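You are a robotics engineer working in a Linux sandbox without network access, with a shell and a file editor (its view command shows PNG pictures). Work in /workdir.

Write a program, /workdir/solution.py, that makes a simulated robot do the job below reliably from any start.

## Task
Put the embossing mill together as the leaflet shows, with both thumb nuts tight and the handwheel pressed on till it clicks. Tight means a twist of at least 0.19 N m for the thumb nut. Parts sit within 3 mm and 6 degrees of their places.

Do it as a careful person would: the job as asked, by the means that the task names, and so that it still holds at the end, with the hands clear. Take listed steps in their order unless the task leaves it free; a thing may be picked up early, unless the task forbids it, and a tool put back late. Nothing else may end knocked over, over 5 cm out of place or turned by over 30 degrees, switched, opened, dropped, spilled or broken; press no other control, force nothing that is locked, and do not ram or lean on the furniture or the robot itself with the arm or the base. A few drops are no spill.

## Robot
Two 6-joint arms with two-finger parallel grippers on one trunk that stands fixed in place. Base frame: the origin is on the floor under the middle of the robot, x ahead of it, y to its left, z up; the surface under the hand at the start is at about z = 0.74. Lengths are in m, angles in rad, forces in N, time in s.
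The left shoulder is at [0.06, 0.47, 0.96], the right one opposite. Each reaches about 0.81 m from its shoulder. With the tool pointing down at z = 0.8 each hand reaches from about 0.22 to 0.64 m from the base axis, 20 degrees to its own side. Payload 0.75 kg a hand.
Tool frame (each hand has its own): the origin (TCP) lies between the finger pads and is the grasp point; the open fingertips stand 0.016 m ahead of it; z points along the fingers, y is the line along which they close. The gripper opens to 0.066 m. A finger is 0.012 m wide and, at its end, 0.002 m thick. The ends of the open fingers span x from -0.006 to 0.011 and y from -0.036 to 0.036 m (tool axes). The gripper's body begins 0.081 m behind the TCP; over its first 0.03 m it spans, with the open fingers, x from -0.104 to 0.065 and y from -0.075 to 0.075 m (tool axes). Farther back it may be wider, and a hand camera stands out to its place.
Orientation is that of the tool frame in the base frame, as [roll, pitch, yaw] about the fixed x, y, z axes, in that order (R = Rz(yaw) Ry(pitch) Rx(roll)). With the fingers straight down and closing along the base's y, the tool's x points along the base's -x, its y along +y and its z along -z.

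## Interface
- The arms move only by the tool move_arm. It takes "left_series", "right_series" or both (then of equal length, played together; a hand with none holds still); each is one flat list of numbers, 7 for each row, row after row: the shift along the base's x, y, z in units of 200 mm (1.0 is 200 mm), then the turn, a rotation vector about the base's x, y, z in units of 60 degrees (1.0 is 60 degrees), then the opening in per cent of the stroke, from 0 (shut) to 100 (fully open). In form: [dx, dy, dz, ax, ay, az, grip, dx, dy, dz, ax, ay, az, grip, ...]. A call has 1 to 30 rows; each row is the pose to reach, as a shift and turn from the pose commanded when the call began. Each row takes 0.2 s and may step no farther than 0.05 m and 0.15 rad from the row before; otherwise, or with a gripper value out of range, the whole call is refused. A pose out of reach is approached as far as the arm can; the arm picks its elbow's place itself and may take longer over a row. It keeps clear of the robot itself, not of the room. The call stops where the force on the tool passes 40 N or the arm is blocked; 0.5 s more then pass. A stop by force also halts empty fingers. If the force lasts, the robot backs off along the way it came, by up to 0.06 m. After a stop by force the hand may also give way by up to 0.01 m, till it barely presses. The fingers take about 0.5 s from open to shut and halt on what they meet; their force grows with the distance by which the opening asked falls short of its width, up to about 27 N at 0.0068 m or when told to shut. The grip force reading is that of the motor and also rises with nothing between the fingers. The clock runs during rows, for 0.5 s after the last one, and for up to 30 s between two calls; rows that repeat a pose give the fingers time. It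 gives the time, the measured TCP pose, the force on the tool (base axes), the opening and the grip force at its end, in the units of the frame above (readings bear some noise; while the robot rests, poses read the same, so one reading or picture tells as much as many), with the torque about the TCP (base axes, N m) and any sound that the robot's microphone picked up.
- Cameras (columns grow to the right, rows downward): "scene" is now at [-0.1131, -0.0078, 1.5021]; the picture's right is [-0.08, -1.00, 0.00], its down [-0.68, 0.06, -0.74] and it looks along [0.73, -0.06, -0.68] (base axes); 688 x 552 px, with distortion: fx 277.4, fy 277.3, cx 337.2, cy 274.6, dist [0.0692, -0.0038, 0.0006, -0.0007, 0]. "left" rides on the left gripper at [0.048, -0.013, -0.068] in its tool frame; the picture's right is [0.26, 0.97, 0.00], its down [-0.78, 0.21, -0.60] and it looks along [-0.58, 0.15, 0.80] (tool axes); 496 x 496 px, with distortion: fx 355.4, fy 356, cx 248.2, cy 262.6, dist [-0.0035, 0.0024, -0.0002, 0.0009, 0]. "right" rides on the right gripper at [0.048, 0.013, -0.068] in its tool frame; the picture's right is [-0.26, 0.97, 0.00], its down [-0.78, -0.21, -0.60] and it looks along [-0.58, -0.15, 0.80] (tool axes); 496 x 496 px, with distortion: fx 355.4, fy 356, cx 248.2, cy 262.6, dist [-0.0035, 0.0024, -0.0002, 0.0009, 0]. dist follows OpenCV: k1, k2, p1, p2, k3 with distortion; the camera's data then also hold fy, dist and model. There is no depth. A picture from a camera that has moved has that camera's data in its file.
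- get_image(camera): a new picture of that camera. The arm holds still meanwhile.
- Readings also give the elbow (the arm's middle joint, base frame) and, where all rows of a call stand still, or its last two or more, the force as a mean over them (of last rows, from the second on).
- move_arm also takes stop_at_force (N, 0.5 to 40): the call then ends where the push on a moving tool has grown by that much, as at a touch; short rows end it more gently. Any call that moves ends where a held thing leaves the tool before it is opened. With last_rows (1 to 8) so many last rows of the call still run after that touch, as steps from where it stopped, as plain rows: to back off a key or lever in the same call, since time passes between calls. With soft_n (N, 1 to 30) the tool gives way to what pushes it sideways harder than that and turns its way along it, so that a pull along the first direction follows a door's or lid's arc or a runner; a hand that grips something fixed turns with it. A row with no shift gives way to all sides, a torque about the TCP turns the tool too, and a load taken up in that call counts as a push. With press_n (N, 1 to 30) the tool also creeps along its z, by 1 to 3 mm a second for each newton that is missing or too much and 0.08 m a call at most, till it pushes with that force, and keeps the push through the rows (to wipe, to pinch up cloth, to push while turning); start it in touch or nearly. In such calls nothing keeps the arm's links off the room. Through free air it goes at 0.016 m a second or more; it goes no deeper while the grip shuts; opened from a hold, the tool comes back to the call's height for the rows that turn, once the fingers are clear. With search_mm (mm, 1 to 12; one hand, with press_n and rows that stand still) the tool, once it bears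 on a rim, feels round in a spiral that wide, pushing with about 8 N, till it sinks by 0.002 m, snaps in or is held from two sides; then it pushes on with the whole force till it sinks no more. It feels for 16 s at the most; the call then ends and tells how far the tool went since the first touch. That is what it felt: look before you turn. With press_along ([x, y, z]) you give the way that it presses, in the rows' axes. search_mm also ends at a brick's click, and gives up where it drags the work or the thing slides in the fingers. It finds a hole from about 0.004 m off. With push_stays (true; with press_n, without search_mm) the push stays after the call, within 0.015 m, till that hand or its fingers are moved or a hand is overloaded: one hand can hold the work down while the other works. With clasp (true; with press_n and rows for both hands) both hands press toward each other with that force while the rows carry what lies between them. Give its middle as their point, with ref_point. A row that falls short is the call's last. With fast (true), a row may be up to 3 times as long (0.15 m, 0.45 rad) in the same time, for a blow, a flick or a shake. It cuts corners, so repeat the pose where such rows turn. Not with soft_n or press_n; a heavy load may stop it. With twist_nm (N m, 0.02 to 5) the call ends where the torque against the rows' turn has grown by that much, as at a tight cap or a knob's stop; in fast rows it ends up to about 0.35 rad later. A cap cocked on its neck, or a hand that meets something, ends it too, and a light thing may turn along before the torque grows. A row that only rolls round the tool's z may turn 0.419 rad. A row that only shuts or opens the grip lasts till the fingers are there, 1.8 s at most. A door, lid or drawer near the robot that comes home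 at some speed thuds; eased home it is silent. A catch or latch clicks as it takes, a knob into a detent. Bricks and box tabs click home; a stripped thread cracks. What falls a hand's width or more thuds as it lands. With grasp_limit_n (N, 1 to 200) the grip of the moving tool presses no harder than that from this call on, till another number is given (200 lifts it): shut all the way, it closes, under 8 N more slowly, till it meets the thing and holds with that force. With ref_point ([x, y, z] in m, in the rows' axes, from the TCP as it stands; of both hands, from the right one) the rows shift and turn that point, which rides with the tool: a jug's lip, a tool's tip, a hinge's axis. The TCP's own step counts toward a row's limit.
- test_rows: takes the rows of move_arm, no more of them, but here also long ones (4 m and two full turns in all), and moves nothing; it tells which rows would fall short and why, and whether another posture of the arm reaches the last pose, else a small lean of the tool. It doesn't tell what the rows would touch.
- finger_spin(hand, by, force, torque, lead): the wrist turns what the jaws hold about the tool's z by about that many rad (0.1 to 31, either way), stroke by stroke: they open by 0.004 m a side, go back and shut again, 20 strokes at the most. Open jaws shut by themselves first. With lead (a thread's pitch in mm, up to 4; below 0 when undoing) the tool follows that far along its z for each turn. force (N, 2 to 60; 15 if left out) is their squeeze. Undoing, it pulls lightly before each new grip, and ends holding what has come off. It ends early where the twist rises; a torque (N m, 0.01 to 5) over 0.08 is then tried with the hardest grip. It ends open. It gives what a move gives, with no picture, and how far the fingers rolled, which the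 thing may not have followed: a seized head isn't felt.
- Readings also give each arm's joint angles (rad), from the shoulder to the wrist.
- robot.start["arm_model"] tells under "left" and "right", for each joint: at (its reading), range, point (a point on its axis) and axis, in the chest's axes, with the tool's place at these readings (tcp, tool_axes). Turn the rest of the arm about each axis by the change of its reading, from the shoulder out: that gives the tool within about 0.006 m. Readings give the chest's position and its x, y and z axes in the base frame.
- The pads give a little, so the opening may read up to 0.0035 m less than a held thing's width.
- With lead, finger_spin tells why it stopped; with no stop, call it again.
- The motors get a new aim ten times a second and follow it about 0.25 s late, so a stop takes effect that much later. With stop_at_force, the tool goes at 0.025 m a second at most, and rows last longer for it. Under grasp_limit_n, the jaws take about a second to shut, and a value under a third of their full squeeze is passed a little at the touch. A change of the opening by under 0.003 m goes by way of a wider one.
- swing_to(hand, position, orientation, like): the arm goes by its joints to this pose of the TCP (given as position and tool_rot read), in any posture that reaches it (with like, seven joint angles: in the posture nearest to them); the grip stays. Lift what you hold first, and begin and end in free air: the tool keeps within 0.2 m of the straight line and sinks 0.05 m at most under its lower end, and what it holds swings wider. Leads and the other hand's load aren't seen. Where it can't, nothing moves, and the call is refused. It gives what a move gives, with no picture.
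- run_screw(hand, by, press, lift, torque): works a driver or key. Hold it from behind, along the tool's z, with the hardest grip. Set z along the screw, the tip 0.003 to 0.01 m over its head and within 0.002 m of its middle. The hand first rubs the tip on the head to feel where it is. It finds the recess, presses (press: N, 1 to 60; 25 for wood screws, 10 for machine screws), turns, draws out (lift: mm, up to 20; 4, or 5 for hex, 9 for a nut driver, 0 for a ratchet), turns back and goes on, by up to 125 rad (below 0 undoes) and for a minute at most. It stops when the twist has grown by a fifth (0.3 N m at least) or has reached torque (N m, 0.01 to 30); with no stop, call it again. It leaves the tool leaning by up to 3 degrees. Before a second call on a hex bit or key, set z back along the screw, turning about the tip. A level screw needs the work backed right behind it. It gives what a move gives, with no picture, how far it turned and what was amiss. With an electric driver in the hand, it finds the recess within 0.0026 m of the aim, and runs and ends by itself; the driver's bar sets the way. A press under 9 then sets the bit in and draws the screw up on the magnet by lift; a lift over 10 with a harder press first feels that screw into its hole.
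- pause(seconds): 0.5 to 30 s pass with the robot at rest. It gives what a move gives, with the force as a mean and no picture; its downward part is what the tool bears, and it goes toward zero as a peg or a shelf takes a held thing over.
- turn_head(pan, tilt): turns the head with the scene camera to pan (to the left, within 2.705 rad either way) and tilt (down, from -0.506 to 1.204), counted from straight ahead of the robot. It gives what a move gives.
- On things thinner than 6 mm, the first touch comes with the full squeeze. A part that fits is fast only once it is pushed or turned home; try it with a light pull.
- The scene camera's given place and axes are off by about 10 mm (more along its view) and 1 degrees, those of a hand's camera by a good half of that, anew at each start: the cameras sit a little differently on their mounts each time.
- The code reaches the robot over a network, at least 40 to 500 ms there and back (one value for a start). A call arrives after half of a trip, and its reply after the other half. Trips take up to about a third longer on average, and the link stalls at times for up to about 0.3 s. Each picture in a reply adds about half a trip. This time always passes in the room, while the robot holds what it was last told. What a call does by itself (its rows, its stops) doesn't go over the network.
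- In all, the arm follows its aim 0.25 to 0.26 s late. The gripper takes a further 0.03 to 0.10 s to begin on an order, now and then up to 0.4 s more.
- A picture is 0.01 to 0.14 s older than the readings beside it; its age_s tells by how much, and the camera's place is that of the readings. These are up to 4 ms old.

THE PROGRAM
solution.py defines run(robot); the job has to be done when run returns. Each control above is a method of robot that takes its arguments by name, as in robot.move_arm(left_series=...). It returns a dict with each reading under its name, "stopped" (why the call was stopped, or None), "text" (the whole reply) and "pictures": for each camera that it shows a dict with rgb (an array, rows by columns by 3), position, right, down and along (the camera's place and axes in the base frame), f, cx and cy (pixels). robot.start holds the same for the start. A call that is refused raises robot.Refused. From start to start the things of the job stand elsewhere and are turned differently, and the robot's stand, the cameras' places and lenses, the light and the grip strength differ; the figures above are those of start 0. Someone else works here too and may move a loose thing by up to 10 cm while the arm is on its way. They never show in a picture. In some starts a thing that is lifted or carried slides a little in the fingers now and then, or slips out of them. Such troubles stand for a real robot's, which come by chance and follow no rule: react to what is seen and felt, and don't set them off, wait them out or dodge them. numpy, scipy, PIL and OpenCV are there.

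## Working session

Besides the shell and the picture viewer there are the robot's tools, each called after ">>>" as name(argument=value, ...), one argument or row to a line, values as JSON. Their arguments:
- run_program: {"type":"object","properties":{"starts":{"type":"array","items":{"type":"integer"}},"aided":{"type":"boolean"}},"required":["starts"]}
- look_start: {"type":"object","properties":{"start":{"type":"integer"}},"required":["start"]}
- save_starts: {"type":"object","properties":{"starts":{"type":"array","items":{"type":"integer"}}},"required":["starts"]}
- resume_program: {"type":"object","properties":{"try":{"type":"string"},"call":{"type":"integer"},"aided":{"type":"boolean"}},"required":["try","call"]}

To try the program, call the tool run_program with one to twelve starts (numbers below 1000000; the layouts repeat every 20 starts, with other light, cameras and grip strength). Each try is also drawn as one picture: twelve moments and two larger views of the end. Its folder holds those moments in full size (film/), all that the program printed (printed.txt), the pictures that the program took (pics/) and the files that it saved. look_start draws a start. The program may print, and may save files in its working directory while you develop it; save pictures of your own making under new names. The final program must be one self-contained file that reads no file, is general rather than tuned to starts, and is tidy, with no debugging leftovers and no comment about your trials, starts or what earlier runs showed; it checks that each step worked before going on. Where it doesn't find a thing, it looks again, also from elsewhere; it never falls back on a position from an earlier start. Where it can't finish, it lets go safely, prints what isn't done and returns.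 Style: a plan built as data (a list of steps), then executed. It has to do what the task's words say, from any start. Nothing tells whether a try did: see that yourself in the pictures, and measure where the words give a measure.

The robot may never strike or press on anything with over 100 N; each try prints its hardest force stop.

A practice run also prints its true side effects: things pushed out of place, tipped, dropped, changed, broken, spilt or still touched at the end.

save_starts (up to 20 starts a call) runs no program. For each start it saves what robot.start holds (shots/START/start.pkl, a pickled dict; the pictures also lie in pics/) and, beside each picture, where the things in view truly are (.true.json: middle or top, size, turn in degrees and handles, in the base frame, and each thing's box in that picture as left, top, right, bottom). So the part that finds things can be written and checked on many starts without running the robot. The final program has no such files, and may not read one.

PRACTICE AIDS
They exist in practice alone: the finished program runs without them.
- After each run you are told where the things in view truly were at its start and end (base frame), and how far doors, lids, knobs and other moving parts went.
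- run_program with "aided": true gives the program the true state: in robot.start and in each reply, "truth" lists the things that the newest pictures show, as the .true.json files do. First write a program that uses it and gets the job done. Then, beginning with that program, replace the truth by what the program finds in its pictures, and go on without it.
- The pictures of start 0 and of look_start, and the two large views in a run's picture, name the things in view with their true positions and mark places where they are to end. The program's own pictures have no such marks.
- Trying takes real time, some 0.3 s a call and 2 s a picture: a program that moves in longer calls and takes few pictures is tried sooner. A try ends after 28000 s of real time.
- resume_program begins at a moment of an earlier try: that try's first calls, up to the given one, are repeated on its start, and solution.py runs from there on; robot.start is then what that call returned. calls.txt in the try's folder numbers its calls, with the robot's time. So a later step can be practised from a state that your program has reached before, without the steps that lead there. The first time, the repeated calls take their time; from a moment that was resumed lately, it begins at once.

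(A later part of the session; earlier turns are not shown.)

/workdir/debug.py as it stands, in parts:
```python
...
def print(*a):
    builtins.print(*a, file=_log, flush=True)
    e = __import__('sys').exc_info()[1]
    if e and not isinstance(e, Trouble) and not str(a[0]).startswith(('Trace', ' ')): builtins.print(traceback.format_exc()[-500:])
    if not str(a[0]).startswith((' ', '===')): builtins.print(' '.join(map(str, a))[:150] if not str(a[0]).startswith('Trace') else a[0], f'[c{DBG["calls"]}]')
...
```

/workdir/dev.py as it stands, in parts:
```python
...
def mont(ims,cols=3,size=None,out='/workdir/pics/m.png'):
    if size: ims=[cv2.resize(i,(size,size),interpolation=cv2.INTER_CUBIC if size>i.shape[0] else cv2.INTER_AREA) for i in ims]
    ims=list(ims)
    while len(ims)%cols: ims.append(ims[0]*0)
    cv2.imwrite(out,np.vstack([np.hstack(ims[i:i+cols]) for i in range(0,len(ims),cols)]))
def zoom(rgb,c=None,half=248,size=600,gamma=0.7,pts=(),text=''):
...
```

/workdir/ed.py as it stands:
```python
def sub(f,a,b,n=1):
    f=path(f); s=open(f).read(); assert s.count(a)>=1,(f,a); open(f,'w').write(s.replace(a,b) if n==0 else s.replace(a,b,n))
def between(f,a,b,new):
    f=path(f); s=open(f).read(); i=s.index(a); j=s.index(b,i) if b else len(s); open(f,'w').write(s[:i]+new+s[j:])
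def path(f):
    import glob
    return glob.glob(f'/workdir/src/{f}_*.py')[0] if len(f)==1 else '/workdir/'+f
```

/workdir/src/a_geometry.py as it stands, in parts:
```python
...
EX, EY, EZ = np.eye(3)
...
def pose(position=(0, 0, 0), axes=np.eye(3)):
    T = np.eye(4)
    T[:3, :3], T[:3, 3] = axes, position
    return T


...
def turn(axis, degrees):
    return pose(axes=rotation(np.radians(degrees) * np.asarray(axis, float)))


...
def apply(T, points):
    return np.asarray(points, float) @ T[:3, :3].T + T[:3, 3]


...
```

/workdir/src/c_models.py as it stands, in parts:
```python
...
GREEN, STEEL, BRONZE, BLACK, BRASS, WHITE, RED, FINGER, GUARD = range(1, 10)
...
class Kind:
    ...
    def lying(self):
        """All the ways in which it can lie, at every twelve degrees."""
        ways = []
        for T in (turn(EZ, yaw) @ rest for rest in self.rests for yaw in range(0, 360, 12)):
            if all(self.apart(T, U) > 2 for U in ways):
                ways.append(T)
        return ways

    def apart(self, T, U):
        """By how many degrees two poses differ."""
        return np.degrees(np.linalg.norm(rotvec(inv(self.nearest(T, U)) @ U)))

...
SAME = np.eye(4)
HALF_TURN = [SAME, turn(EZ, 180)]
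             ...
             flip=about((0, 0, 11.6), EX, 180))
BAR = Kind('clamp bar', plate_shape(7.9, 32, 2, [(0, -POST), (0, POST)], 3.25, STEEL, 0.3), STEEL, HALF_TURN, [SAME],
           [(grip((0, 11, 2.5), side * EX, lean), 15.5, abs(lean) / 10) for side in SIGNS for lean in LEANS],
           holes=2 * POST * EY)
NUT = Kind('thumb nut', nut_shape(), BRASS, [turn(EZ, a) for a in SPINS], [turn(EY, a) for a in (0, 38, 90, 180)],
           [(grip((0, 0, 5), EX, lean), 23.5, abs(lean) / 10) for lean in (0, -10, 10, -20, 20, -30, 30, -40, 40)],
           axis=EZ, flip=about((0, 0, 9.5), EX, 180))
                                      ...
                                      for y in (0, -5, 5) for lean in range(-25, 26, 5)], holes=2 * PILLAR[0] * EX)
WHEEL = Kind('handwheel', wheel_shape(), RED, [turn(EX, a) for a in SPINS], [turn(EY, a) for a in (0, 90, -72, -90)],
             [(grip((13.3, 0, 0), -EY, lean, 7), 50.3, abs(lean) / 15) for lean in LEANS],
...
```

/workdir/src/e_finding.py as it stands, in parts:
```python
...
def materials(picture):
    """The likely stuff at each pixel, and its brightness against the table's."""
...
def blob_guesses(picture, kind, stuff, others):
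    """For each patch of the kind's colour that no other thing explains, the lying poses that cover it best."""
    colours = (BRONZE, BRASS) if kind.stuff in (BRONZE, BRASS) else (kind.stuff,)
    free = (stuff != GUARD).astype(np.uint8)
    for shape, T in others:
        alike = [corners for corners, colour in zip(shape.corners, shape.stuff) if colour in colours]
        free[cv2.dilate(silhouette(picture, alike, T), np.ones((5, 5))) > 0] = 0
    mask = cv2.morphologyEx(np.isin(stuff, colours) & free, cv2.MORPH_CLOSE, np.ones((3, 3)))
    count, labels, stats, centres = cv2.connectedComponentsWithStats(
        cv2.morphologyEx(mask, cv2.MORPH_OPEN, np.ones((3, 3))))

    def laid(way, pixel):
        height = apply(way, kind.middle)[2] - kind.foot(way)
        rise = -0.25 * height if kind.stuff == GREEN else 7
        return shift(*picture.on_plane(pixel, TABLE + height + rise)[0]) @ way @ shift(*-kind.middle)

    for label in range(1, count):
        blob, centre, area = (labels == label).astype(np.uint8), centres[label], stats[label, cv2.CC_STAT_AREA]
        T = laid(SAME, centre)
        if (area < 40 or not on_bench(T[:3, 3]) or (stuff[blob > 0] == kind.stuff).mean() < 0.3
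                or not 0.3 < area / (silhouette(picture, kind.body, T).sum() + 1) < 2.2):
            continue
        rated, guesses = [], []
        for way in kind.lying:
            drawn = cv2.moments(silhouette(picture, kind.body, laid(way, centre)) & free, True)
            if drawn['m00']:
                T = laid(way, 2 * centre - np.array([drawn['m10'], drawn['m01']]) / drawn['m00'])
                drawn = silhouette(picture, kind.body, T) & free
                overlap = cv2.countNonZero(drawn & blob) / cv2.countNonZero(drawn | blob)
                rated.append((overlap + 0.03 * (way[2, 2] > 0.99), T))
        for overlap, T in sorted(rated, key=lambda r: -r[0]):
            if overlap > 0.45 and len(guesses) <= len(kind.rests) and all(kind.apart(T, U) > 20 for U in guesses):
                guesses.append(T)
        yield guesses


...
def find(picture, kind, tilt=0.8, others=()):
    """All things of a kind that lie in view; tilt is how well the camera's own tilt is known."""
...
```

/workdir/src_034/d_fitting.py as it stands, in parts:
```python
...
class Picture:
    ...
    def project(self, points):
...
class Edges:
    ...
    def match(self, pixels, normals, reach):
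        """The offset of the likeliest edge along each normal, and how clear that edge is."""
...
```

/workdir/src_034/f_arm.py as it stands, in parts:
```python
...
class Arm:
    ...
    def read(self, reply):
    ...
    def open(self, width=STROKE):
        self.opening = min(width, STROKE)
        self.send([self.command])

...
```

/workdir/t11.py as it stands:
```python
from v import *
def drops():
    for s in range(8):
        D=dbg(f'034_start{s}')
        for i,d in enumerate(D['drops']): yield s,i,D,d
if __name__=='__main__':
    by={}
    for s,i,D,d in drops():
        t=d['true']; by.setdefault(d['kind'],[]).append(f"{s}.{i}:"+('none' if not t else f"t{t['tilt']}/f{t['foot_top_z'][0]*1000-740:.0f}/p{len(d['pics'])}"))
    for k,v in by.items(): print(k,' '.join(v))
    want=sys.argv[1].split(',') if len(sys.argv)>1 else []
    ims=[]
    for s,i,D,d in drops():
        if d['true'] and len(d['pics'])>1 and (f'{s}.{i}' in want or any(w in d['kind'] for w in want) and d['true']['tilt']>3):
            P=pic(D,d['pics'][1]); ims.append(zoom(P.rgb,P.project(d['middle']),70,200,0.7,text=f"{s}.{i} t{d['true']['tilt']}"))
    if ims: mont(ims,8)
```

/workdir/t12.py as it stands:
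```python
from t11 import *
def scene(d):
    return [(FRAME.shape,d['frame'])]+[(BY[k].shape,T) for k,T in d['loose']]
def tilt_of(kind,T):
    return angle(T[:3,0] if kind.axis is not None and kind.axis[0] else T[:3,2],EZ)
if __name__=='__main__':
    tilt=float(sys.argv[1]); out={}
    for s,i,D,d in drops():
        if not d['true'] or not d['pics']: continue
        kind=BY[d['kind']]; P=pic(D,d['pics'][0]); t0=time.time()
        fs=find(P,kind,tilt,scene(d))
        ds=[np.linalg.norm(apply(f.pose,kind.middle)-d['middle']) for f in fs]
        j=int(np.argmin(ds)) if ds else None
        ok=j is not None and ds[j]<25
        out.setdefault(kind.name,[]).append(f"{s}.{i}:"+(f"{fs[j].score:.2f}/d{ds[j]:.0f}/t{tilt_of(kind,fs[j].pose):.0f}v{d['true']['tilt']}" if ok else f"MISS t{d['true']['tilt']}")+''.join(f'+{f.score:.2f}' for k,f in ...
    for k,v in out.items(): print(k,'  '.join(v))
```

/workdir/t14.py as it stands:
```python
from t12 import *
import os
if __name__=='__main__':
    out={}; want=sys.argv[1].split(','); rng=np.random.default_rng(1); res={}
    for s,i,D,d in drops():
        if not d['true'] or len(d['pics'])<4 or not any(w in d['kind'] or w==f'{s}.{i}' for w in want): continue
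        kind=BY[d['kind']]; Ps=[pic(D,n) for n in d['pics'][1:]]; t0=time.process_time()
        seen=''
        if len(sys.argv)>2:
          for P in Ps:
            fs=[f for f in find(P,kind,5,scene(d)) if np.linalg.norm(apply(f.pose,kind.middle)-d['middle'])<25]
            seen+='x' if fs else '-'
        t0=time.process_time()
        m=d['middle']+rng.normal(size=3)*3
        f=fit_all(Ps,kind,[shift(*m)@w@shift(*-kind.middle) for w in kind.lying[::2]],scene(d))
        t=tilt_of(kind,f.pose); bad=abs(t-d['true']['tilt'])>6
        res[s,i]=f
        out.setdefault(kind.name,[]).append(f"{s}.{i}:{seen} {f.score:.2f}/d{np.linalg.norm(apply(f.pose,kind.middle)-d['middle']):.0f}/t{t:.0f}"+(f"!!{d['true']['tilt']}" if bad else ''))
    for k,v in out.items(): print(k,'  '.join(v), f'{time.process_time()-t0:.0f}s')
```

View /workdir/pics/m.png

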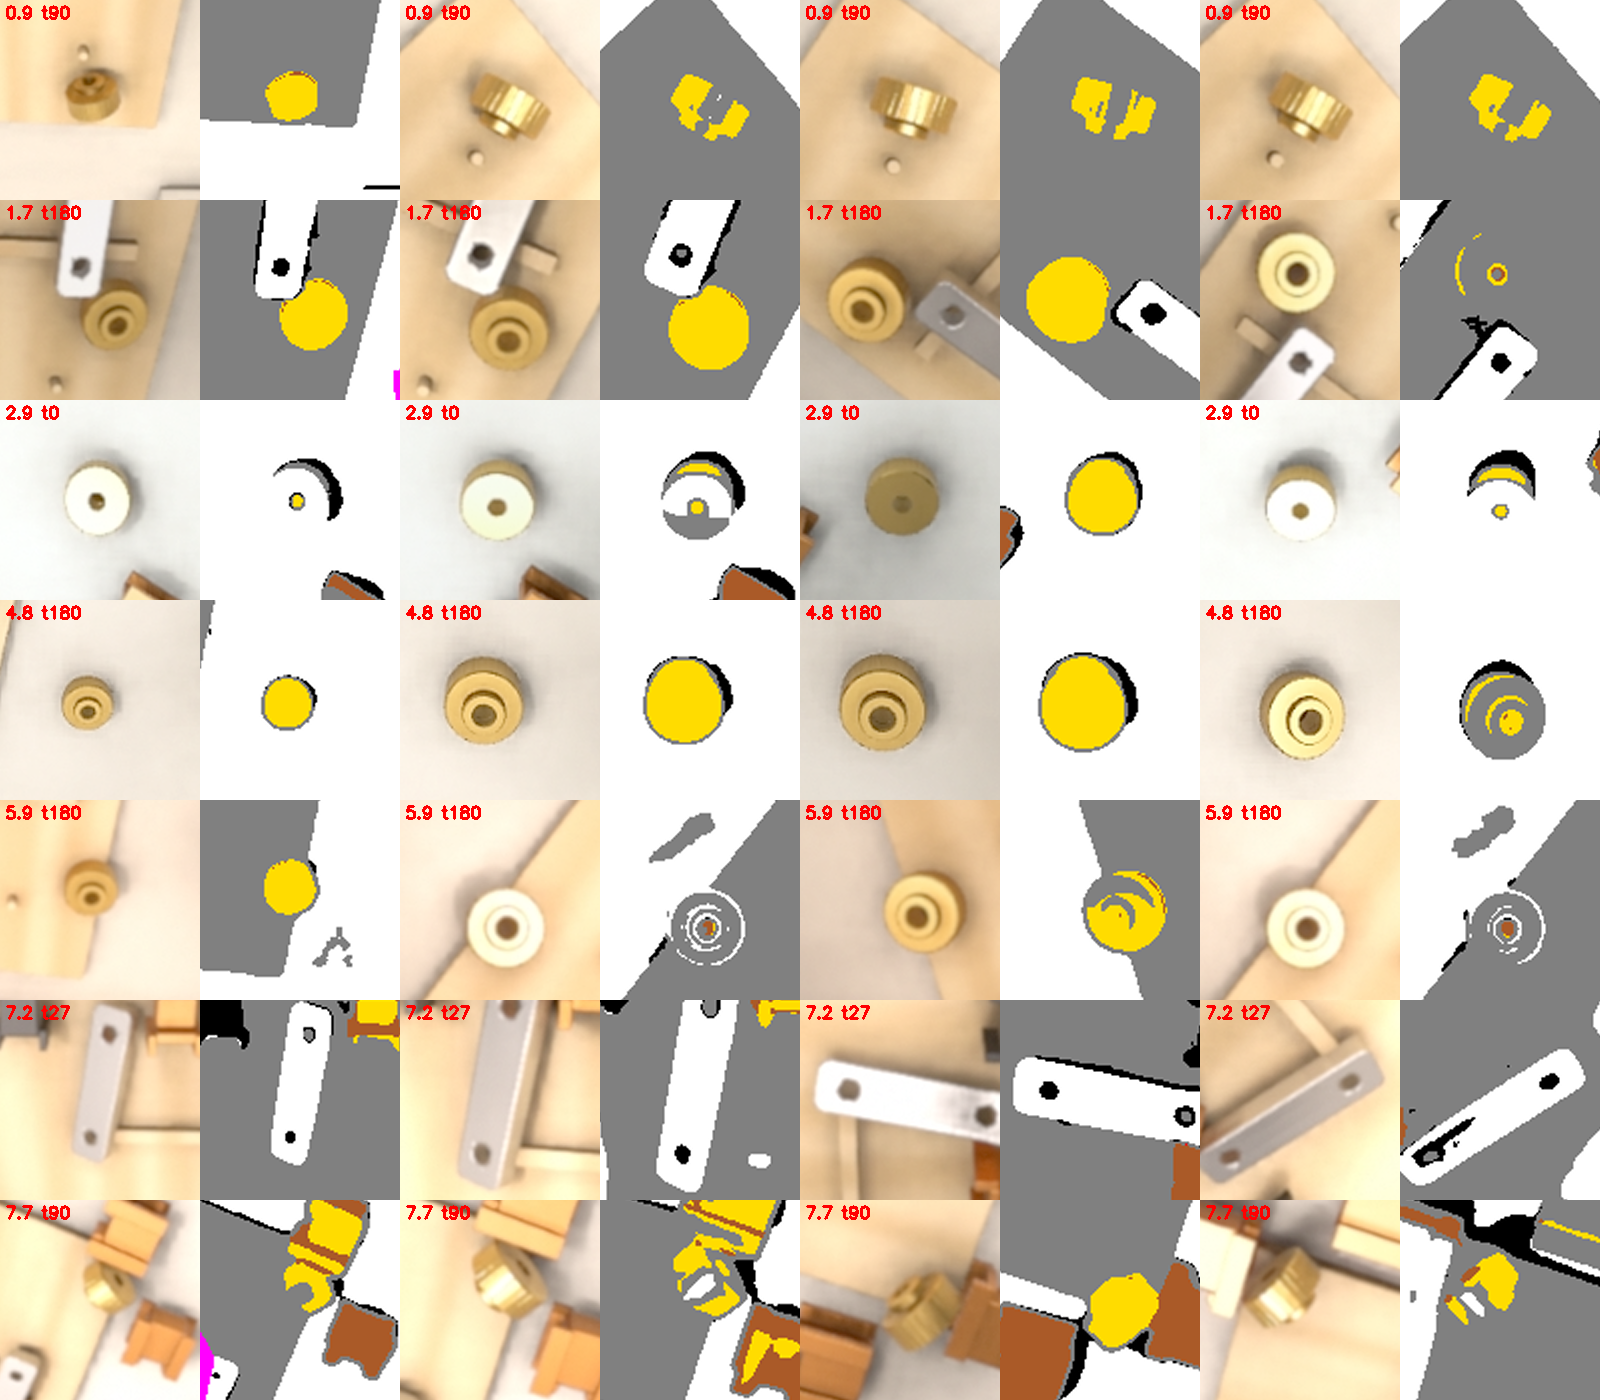

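```bash
cd /workdir && python3 - <<'E'
from ed import *
sub('e','''    mask = cv2.morphologyEx(np.isin(stuff, colours) & free, cv2.MORPH_CLOSE, np.ones((3, 3)))
''','''    glare = np.ones((9, 9) if BRASS in colours else (3, 3))
    mask = cv2.morphologyEx(np.isin(stuff, colours) & free, cv2.MORPH_CLOSE, glare)
''')
sub('e','''(stuff[blob > 0] == kind.stuff).mean() < 0.3''','''(stuff[blob > 0] == kind.stuff).mean() < 0.25''')
sub('c','''STEEL, 0.3), STEEL, HALF_TURN, [SAME],
''','''STEEL, 0.3), STEEL,
           HALF_TURN, [SAME, turn(EY, 25)],
''')
sub('c','(0, 38, 90, 180)','(0, 90, 180, 38)')
sub('c','(0, 90, -72, -90)','(0, 90, -90, -72)')
sub('t14.py','kind.lying[::2]','kind.lying')
E
export OMP_NUM_THREADS=1 OPENBLAS_NUM_THREADS=1; (time python3 t14.py nut,7.2,3.2,1.2 1) > o1.txt 2>&1 & python3 - <<'E'
from t12 import *
for s,i,D,d in drops():
    if (s,i)==(2,9):
        P=pic(D,d['pics'][2]); print(d['middle'],P.eye)
        st,l=materials(P)
        for g in blob_guesses(P,NUT,st,scene(d)):
            print([ (T[:3,3],round(tilt_of(NUT,T))) for T in g])
        print([(f.score,f.pose[:3,3]) for f in find(P,NUT,5,scene(d))])
E
python3 t12.py 5; wait; cat o1.txt
```

```text
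[ 371. -205.  747.] [ 416.62 -313.5   966.32]
[(array([ 365.22, -210.54,  759.1 ]), 90), (array([ 377.66, -204.79,  759.1 ]), 90), (array([ 366.33, -207.08,  759.1 ]), 90), (array([ 370.56, -220.94,  759.1 ]), 90), (array([ 382.23, -214.08,  759.1 ]), 90)]
[]
feed table 0.0:0.66/d12/t1v0+0.45  0.1:MISS t13  1.0:0.78/d7/t1v0+0.70  1.1:0.71/d6/t6v8+0.84  2.0:0.74/d2/t1v0+0.85  2.1:0.73/d2/t11v11  3.0:0.72/d10/t0v0+0.83  3.1:0.83/d12/t0v0+0.90  4.0:0.78/d11/t1v0+0.78  4.1:0.76/d10/t3v0+0.77  5.0:0.75/d3/t5v11  5.1:0.74/d4/t12v14+0.57  6.0:0.90/d5/t9v11  6.1:0.74/d5/t6v11+0.73  7.0:0.84/d8/t1v0+0.61  7.1:0.80/d6/t0v0+0.69
clamp bar 0.2:0.67/d5/t5v7+0.78  0.3:0.78/d8/t9v0+0.79  1.2:0.82/d8/t6v7+0.82+0.76  2.2:0.88/d5/t10v0  2.3:0.78/d4/t8v7+0.88  3.2:0.64/d6/t1v0+0.77  3.3:0.65/d18/t3v0+0.65  4.2:0.73/d8/t6v0+0.69+0.69+0.54+0.48  5.2:0.77/d14/t9v0  5.3:0.74/d9/t8v0+0.78+0.63  6.2:0.76/d11/t6v8+0.61  6.3:0.75/d9/t4v0  7.2:0.70/d6/t3v27+0.73+0.65
bronze bearing 0.4:0.64/d3/t1v0  0.5:0.67/d4/t91v90+0.54  1.3:0.61/d7/t1v0  1.4:0.58/d8/t1v0  2.4:MISS t90  2.5:0.55/d2/t1v0+0.68  3.4:0.67/d8/t1v0  4.3:MISS t0  4.4:MISS t0+0.62  5.4:0.57/d7/t2v0  5.5:0.61/d9/t0v0+0.55  6.4:0.75/d6/t90v90  6.5:0.64/d5/t2v0  7.3:0.40/d8/t90v90  7.4:MISS t90+0.67
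pressure block 0.6:0.61/d5/t2v0+0.43  0.7:0.62/d4/t0v0+0.59  1.5:0.63/d6/t2v0  2.6:0.66/d3/t2v0  2.7:0.62/d2/t2v0  3.5:0.41/d12/t92v180  3.6:0.66/d6/t0v0  4.5:0.62/d5/t2v0  4.6:0.72/d6/t90v90  5.6:0.64/d11/t0v0  5.7:0.63/d10/t1v0+0.56  6.6:0.62/d7/t2v0  6.7:0.62/d7/t2v0+0.61  7.5:0.56/d7/t2v0  7.6:0.56/d7/t1v0+0.56
thumb nut 0.8:MISS t7  0.9:0.68/d6/t90v90  1.6:MISS t90  1.7:0.66/d8/t178v180+0.41  2.8:MISS t0  2.9:MISS t0  3.7:0.78/d11/t2v0  3.8:0.69/d7/t90v90+0.77  4.7:0.61/d6/t90v90  4.8:0.53/d8/t38v180+0.56  5.8:0.67/d5/t90v90  5.9:0.69/d22/t36v180+0.68  6.8:0.71/d9/t178v180  6.9:0.41/d16/t88v0  7.7:MISS t90  7.8:0.63/d5/t89v90
handwheel 0.10:0.78/d6/t179v180  1.8:0.74/d9/t9v9  2.10:0.84/d5/t163v162  3.9:0.78/d5/t5v0  4.9:0.77/d5/t92v90  5.10:0.80/d10/t1v0  6.10:MISS t90  7.9:0.81/d6/t164v161
brass roller 0.11:0.64/d9/t91v90  1.9:0.67/d16/t89v90  2.11:0.68/d13/t90v90  3.10:MISS t90  4.10:0.68/d5/t97v102  5.11:0.64/d8/t90v90  6.11:0.69/d16/t91v90  7.10:0.75/d11/t86v85
rubber roller 0.12:0.72/d5/t90v90  1.10:0.58/d18/t85v90  2.12:0.75/d2/t89v90  3.11:0.77/d10/t90v90  4.11:0.75/d10/t90v90  5.12:0.74/d5/t90v90  6.12:0.74/d7/t91v90
thumb nut 0.8:-x- 0.77/d7/t6  0.9:xxx 0.52/d5/t87  1.6:xxx 0.58/d10/t92  1.7:xx- 0.75/d9/t177  2.8:xx- 0.67/d3/t2  2.9:--- 0.69/d3/t2  3.7:xxx 0.78/d10/t2  3.8:xxx 0.60/d10/t91  4.7:xx- 0.52/d6/t91  4.8:xx- 0.78/d5/t177  5.8:xxx 0.65/d5/t90  5.9:-x- 0.82/d9/t177  6.8:xx- 0.74/d9/t174  6.9:-x- 0.78/d6/t1  7.7:--- 0.51/d6/t89  7.8:xx- 0.53/d5/t90 10s
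clamp bar 1.2:xxx 0.60/d8/t12  3.2:xxx 0.69/d12/t8!!0  7.2:x-x 0.71/d6/t20!!27 10s

real	4m31.137s
user	4m29.460s
sys	0m0.309s
```

```bash
cd /workdir && python3 - <<'E'
from ed import *
sub('e','''            if overlap > 0.45 and len(guesses) <= len(kind.rests) and all(kind.apart(T, U) > 20 for U in guesses):
                guesses.append(T)
''','''            alike = [U for U in guesses if np.abs((T - U)[2, :3]).max() < 0.01]
            if overlap > 0.45 and len(alike) < 2 and all(kind.apart(T, U) > 20 for U in alike):
                guesses.append(T)
''')
E
export OMP_NUM_THREADS=1 OPENBLAS_NUM_THREADS=1; (time python3 t12.py 5) > o1.txt 2>&1 & python3 - <<'E'
from t12 import *
ims=[]
for s,i,D,d in drops():
    if (s,i) in ((4,2),(5,3),(7,2),(1,2)):
        P=pic(D,d['pics'][0]); fs=find(P,BAR,5,scene(d))
        print([(round(f.score,2),f.pose[:3,3]) for f in fs])
        ims.append(zoom(P.rgb,None,248,600,0.7,[(P.project(apply(f.pose,BAR.shape.edges[:,:3])),(255,0,255)) for f in fs]))
mont(ims,2)
E
wait; cat o1.txt
```

```text
[(0.82, array([ 592.01, -225.89,  756.25])), (0.82, array([ 591.95, -225.89,  756.23])), (0.76, array([ 575.23, -281.11,  752.21]))]
[(0.73, array([ 566.25, -238.29,  758.18])), (0.69, array([ 568.66, -237.86,  754.39])), (0.69, array([ 445.68, -225.24,  750.39])), (0.54, array([ 445.76, -214.74,  750.58])), (0.48, array([ 583.09, -235.19,  751.57]))]
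[(0.78, array([ 460.24, -103.76,  733.34])), (0.74, array([ 572.91, -289.9 ,  753.4 ])), (0.63, array([ 569.09, -289.4 ,  756.76]))]
[(0.73, array([ 575.14, -227.59,  752.  ])), (0.7, array([ 525.74, -308.09,  745.59])), (0.65, array([ 570.91, -229.63,  758.29]))]
feed table 0.0:0.66/d12/t1v0+0.45  0.1:MISS t13  1.0:0.78/d7/t1v0+0.70  1.1:0.71/d6/t6v8+0.84  2.0:0.74/d2/t1v0+0.85  2.1:0.73/d2/t11v11  3.0:0.72/d10/t0v0+0.83  3.1:0.83/d12/t0v0+0.90  4.0:0.78/d11/t1v0+0.78  4.1:0.76/d10/t3v0+0.77  5.0:0.75/d3/t5v11  5.1:0.74/d4/t12v14+0.57  6.0:0.90/d5/t9v11  6.1:0.74/d5/t6v11+0.73  7.0:0.84/d8/t1v0+0.61  7.1:0.80/d6/t0v0+0.69
clamp bar 0.2:0.67/d5/t5v7+0.78  0.3:0.78/d8/t9v0+0.79  1.2:0.82/d8/t6v7+0.82+0.76  2.2:0.88/d5/t10v0  2.3:0.78/d4/t8v7+0.88  3.2:0.64/d6/t1v0+0.77  3.3:0.65/d18/t3v0+0.65  4.2:0.73/d8/t6v0+0.69+0.69+0.54+0.48  5.2:0.77/d14/t9v0  5.3:0.74/d9/t8v0+0.78+0.63  6.2:0.76/d11/t6v8+0.61  6.3:0.75/d9/t4v0  7.2:0.70/d6/t3v27+0.73+0.65
bronze bearing 0.4:0.64/d4/t1v0  0.5:0.67/d4/t90v90+0.54  1.3:0.61/d7/t1v0  1.4:0.58/d8/t1v0  2.4:MISS t90  2.5:0.55/d2/t1v0+0.68  3.4:0.67/d8/t1v0  4.3:MISS t0  4.4:MISS t0+0.62  5.4:0.57/d7/t2v0  5.5:0.61/d9/t0v0+0.55  6.4:0.75/d6/t90v90  6.5:0.64/d5/t2v0  7.3:0.40/d8/t90v90  7.4:0.62/d9/t91v90+0.67
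pressure block 0.6:0.61/d5/t2v0+0.43  0.7:0.62/d4/t0v0+0.59  1.5:0.63/d6/t2v0  2.6:0.66/d3/t2v0  2.7:0.62/d2/t2v0  3.5:0.48/d8/t1v180  3.6:0.66/d6/t0v0  4.5:0.62/d5/t2v0  4.6:0.72/d6/t90v90  5.6:0.64/d11/t0v0  5.7:0.63/d10/t1v0+0.56  6.6:0.62/d7/t2v0  6.7:0.62/d7/t2v0+0.61  7.5:0.56/d7/t2v0  7.6:0.56/d7/t1v0+0.56
thumb nut 0.8:MISS t7  0.9:0.68/d6/t90v90  1.6:0.56/d7/t2v90  1.7:0.67/d8/t178v180+0.54  2.8:MISS t0  2.9:MISS t0  3.7:0.78/d11/t2v0  3.8:0.69/d7/t90v90+0.77  4.7:0.61/d6/t90v90  4.8:0.83/d7/t179v180+0.56  5.8:0.67/d5/t90v90  5.9:0.77/d8/t178v180+0.68  6.8:0.71/d9/t178v180  6.9:0.80/d10/t1v0  7.7:MISS t90  7.8:0.63/d5/t89v90+0.41
handwheel 0.10:0.78/d6/t179v180  1.8:0.74/d9/t6v9  2.10:0.84/d5/t163v162  3.9:0.84/d7/t1v0  4.9:0.77/d5/t92v90  5.10:0.80/d10/t1v0  6.10:MISS t90  7.9:0.81/d6/t164v161
brass roller 0.11:0.64/d9/t91v90  1.9:0.67/d16/t89v90  2.11:0.68/d13/t90v90  3.10:MISS t90  4.10:0.68/d5/t97v102  5.11:0.64/d8/t90v90  6.11:0.69/d16/t91v90  7.10:0.75/d11/t86v85
rubber roller 0.12:0.72/d5/t90v90  1.10:0.58/d18/t85v90  2.12:0.75/d2/t89v90  3.11:0.77/d10/t90v90  4.11:0.75/d10/t90v90  5.12:0.74/d5/t90v90  6.12:0.74/d7/t91v90

real	2m14.007s
user	2m13.086s
sys	0m0.572s
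```

View /workdir/pics/m.png

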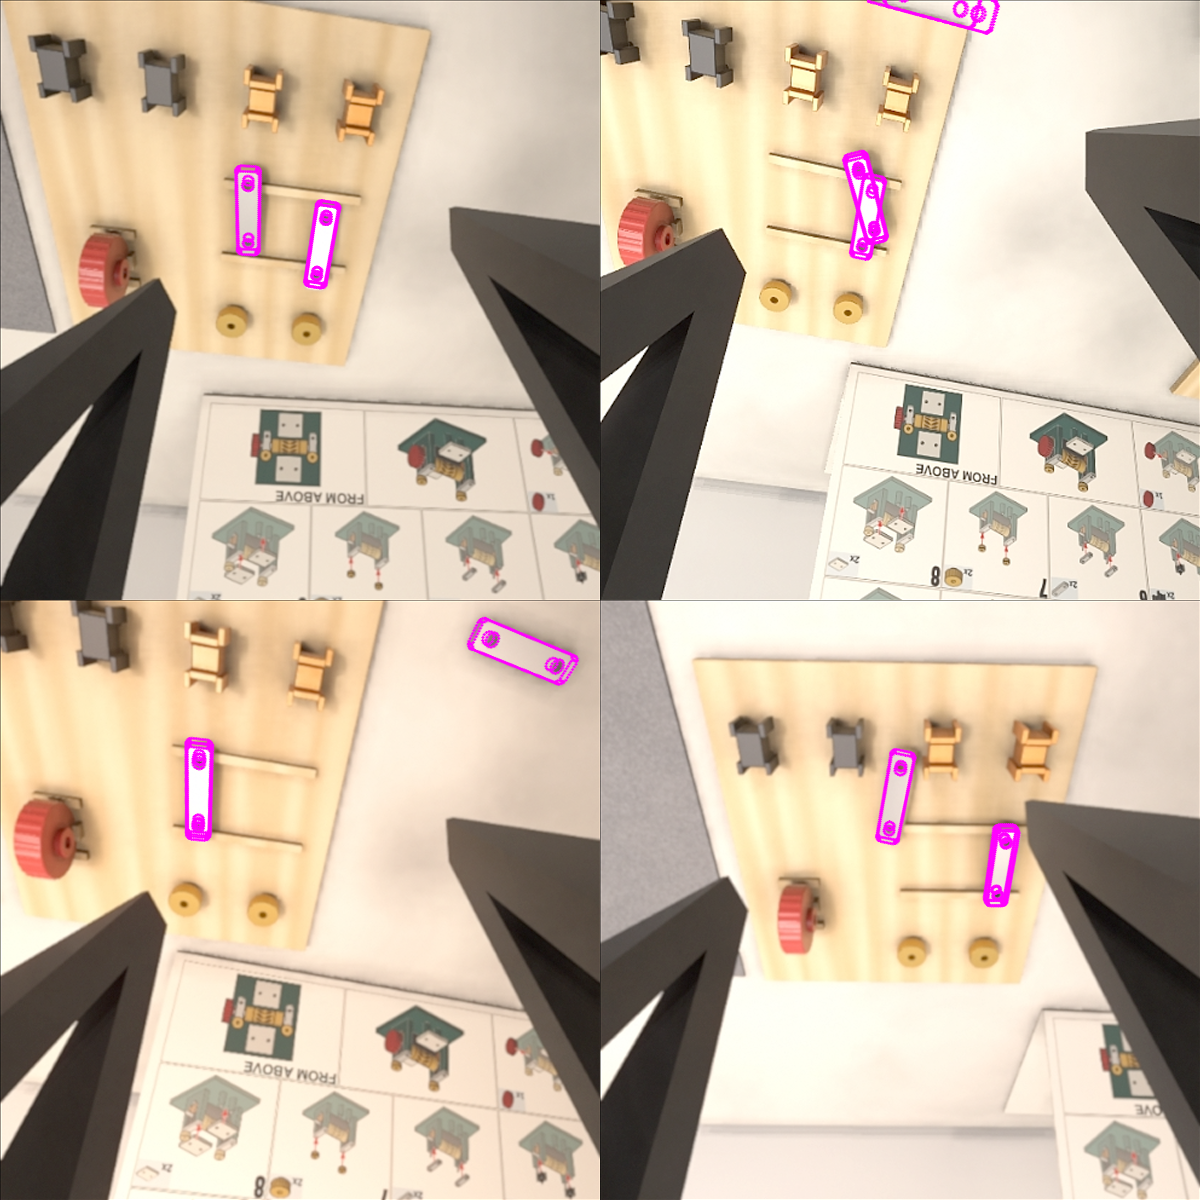

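```bash
cd /workdir && grep -h -A3 "reply.*\(left the\|slip\|lost\|no longer\)" runs/0[23]*/log.txt | cut -c1-220 | head -60; python3 - <<'E'
import re,glob,collections,numpy as np
S=collections.defaultdict(list)
for f in glob.glob('/workdir/runs/030*/log.txt'):
    L=open(f).read().split('\n')
    for i,l in enumerate(L):
        if l.startswith('   => along'):
            j=i-1; sc=[]; name=None
            while L[j].startswith('    fit') and 'mill frame' not in L[j]:
                m=re.match(r'    fit (.*) (\d\.\d\d) e',L[j]); name=m[1]; sc.append(float(m[2])); j-=1
            if sc: S[name].append(max(sc))
for k,v in S.items(): print(k,len(v),np.percentile(v,[0,5,25,50,90]).round(2))
E
```

```text
   reply move_arm [] stopped in row 12 (right hand): the held thing left the tool; the commanded pose is now the measured one
thumb nut far from the handwheel: the right arm was stopped: stopped in row 12 (right hand): the held thing left the tool; the commanded pose is now the measured one
      mv contact r c550 err [-1.62 -0.42 -5.29 -0.45  0.18  0.25] F [0.9, 2.5, -2.4] w 11.1
      mv r c553 err [-0.88 -0.39  6.54  0.87 -0.09  0.05] F [2.7, 5.6, 1.9] w 66.2
--
   reply move_arm [] stopped in row 8 (right hand): the held thing left the tool; the commanded pose is now the measured one
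thumb nut far from the handwheel: the right arm was stopped: stopped in row 8 (right hand): the held thing left the tool; the commanded pose is now the measured one
      mv contact r c588 err [-0.79 -1.84 -3.19 -0.63  0.33 -0.06] F [0.1, -0.5, -3.3] w 8.1
      mv r c591 err [-0.83 -0.17  1.56  0.44  0.1   0.37] F [2.1, 5.8, 0.2] w 66.0
--
   reply move_arm [] stopped in row 14 (right hand): the held thing left the tool; the commanded pose is now the measured one
thumb nut by the handwheel: the right arm was stopped: stopped in row 14 (right hand): the held thing left the tool; the commanded pose is now the measured one
      mv contact r c747 err [-1.36 -1.5  -5.51 -0.72  0.34  0.14] F [-0.3, 1.0, -2.1] w 7.8
      mv r c751 err [ 1.1   0.04  2.03  0.24 -0.27 -0.16] F [3.7, 5.9, 0.9] w 65.7
--
   reply move_arm [] stopped in row 8 (right hand): the held thing left the tool; the commanded pose is now the measured one
thumb nut far from the handwheel: the right arm was stopped: stopped in row 8 (right hand): the held thing left the tool; the commanded pose is now the measured one
      mv contact r c697 err [-0.21  0.06 -1.47 -0.28  0.16  0.35] F [5.2, 10.9, 0.1] w 13.2
      mv r c700 err [-0.59 -0.32  4.14  0.35 -0.14  0.3 ] F [2.8, 6.5, 1.7] w 66.0
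--
   reply move_arm [] stopped in row 6 (right hand): the held thing left the tool; the commanded pose is now the measured one
slide the frame within reach of both hands: the right arm was stopped: stopped in row 6 (right hand): the held thing left the tool; the commanded pose is now the measured one
      mv contact r c59 err [ 1.87 -2.69  1.76  0.21 -0.18 -0.3 ] F [0.2, 0.7, -3.9] w 7.7
      mv r c62 err [-0.42  3.45  3.9   0.67 -0.17 -0.1 ] F [1.1, 0.7, -3.3] w 65.5
--
   reply move_arm [] stopped in row 7 (right hand): the held thing left the tool; the commanded pose is now the measured one
bearing by the handwheel: the right arm was stopped: stopped in row 7 (right hand): the held thing left the tool; the commanded pose is now the measured one
      mv contact r c194 err [-1.09 -0.7  -5.21 -0.21  0.57 -0.06] F [0.0, 0.0, -2.4] w 8.0
      mv r c197 err [ 0.88 -0.75  4.58  0.87 -0.36 -0.08] F [3.0, 5.3, 0.6] w 65.9
--
   reply move_arm [] stopped in row 2 (right hand): the held thing left the tool; the commanded pose is now the measured one
thumb nut far from the handwheel: the right arm was stopped: stopped in row 2 (right hand): the held thing left the tool; the commanded pose is now the measured one
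      mv contact r c623 err [-0.67 -1.82 -4.46 -0.58  0.26  0.05] F [3.5, 7.3, -0.7] w 14.1
      mv r c627 err [-1.8  -0.15 -2.24  0.09  0.06 -0.56] F [2.1, 5.3, 1.1] w 66.2
--
   reply move_arm [] stopped in row 3 (right hand): the held thing left the tool; the commanded pose is now the measured one
thumb nut far from the handwheel: the right arm was stopped: stopped in row 3 (right hand): the held thing left the tool; the commanded pose is now the measured one
      mv contact r c641 err [-0.58 -1.77 -5.15 -0.28  0.13 -0.03] F [0.9, 0.8, -2.4] w 7.9
      mv r c644 err [-1.37  0.11  3.77  0.77 -0.28 -0.04] F [2.7, 4.4, 1.7] w 65.8
--
   reply move_arm [] stopped in row 3 (right hand): the held thing left the tool; the commanded pose is now the measured one
thumb nut far from the handwheel: the right arm was stopped: stopped in row 3 (right hand): the held thing left the tool; the commanded pose is now the measured one
      mv contact r c658 err [-0.43 -1.29 -6.57 -0.74  0.37 -0.04] F [1.7, 2.4, -2.9] w 8.0
      mv r c661 err [-2.49  1.5   4.72  0.44 -0.07 -0.18] F [3.2, 5.5, 1.7] w 65.3
--
   reply move_arm [] stopped in row 1 (right hand): the held thing left the tool; the commanded pose is now the measured one
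thumb nut far from the handwheel: the right arm was stopped: stopped in row 1 (right hand): the held thing left the tool; the commanded pose is now the measured one
      mv contact r c678 err [-0.59 -1.19 -7.31 -0.74  0.37  0.01] F [1.1, 2.0, -3.2] w 8.0
      mv r c681 err [-1.36  1.77  4.11  0.31 -0.18  0.03] F [2.8, 5.3, 1.0] w 65.4
--
   reply move_arm [] stopped in row 22 (right hand): the held thing left the tool; the commanded pose is now the measured one
slide the frame within reach of both hands: the right arm was stopped: stopped in row 22 (right hand): the held thing left the tool; the commanded pose is now the measured one
      mv contact r c55 err [-1.46 -3.79 -4.12 -0.56  0.26 -0.11] F [0.6, 0.1, -2.8] w 7.9
      mv r c59 err [-0.87 -0.69  0.71 -0.45 -0.01 -0.34] F [-1.7, -2.3, -1.6] w 65.6
--
   reply move_arm [] stopped in row 1 (right hand): the held thing left the tool; the commanded pose is now the measured one
thumb nut far from the handwheel: the right arm was stopped: stopped in row 1 (right hand): the held thing left the tool; the commanded pose is now the measured one
      mv contact r c543 err [-1.42 -1.99 -8.17 -0.63  0.34 -0.36] F [-0.9, -2.5, -2.8] w 14.9
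      mv r c547 err [ 1.42  0.41 10.21  0.79 -0.7   0.29] F [4.4, 6.5, 2.4] w 66.1
--
rubber roller 45 [0.68 0.69 0.72 0.76 0.85]
bronze bearing 54 [0.52 0.6  0.65 0.68 0.74]
brass roller 45 [0.64 0.64 0.69 0.75 0.81]
pressure block 55 [0.57 0.59 0.62 0.64 0.7 ]
clamp bar 79 [0.55 0.61 0.65 0.69 0.74]
thumb nut 56 [0.73 0.75 0.79 0.8  0.83]
feed table 69 [0.63 0.67 0.76 0.77 0.81]
handwheel 29 [0.69 0.7  0.72 0.73 0.76]
```

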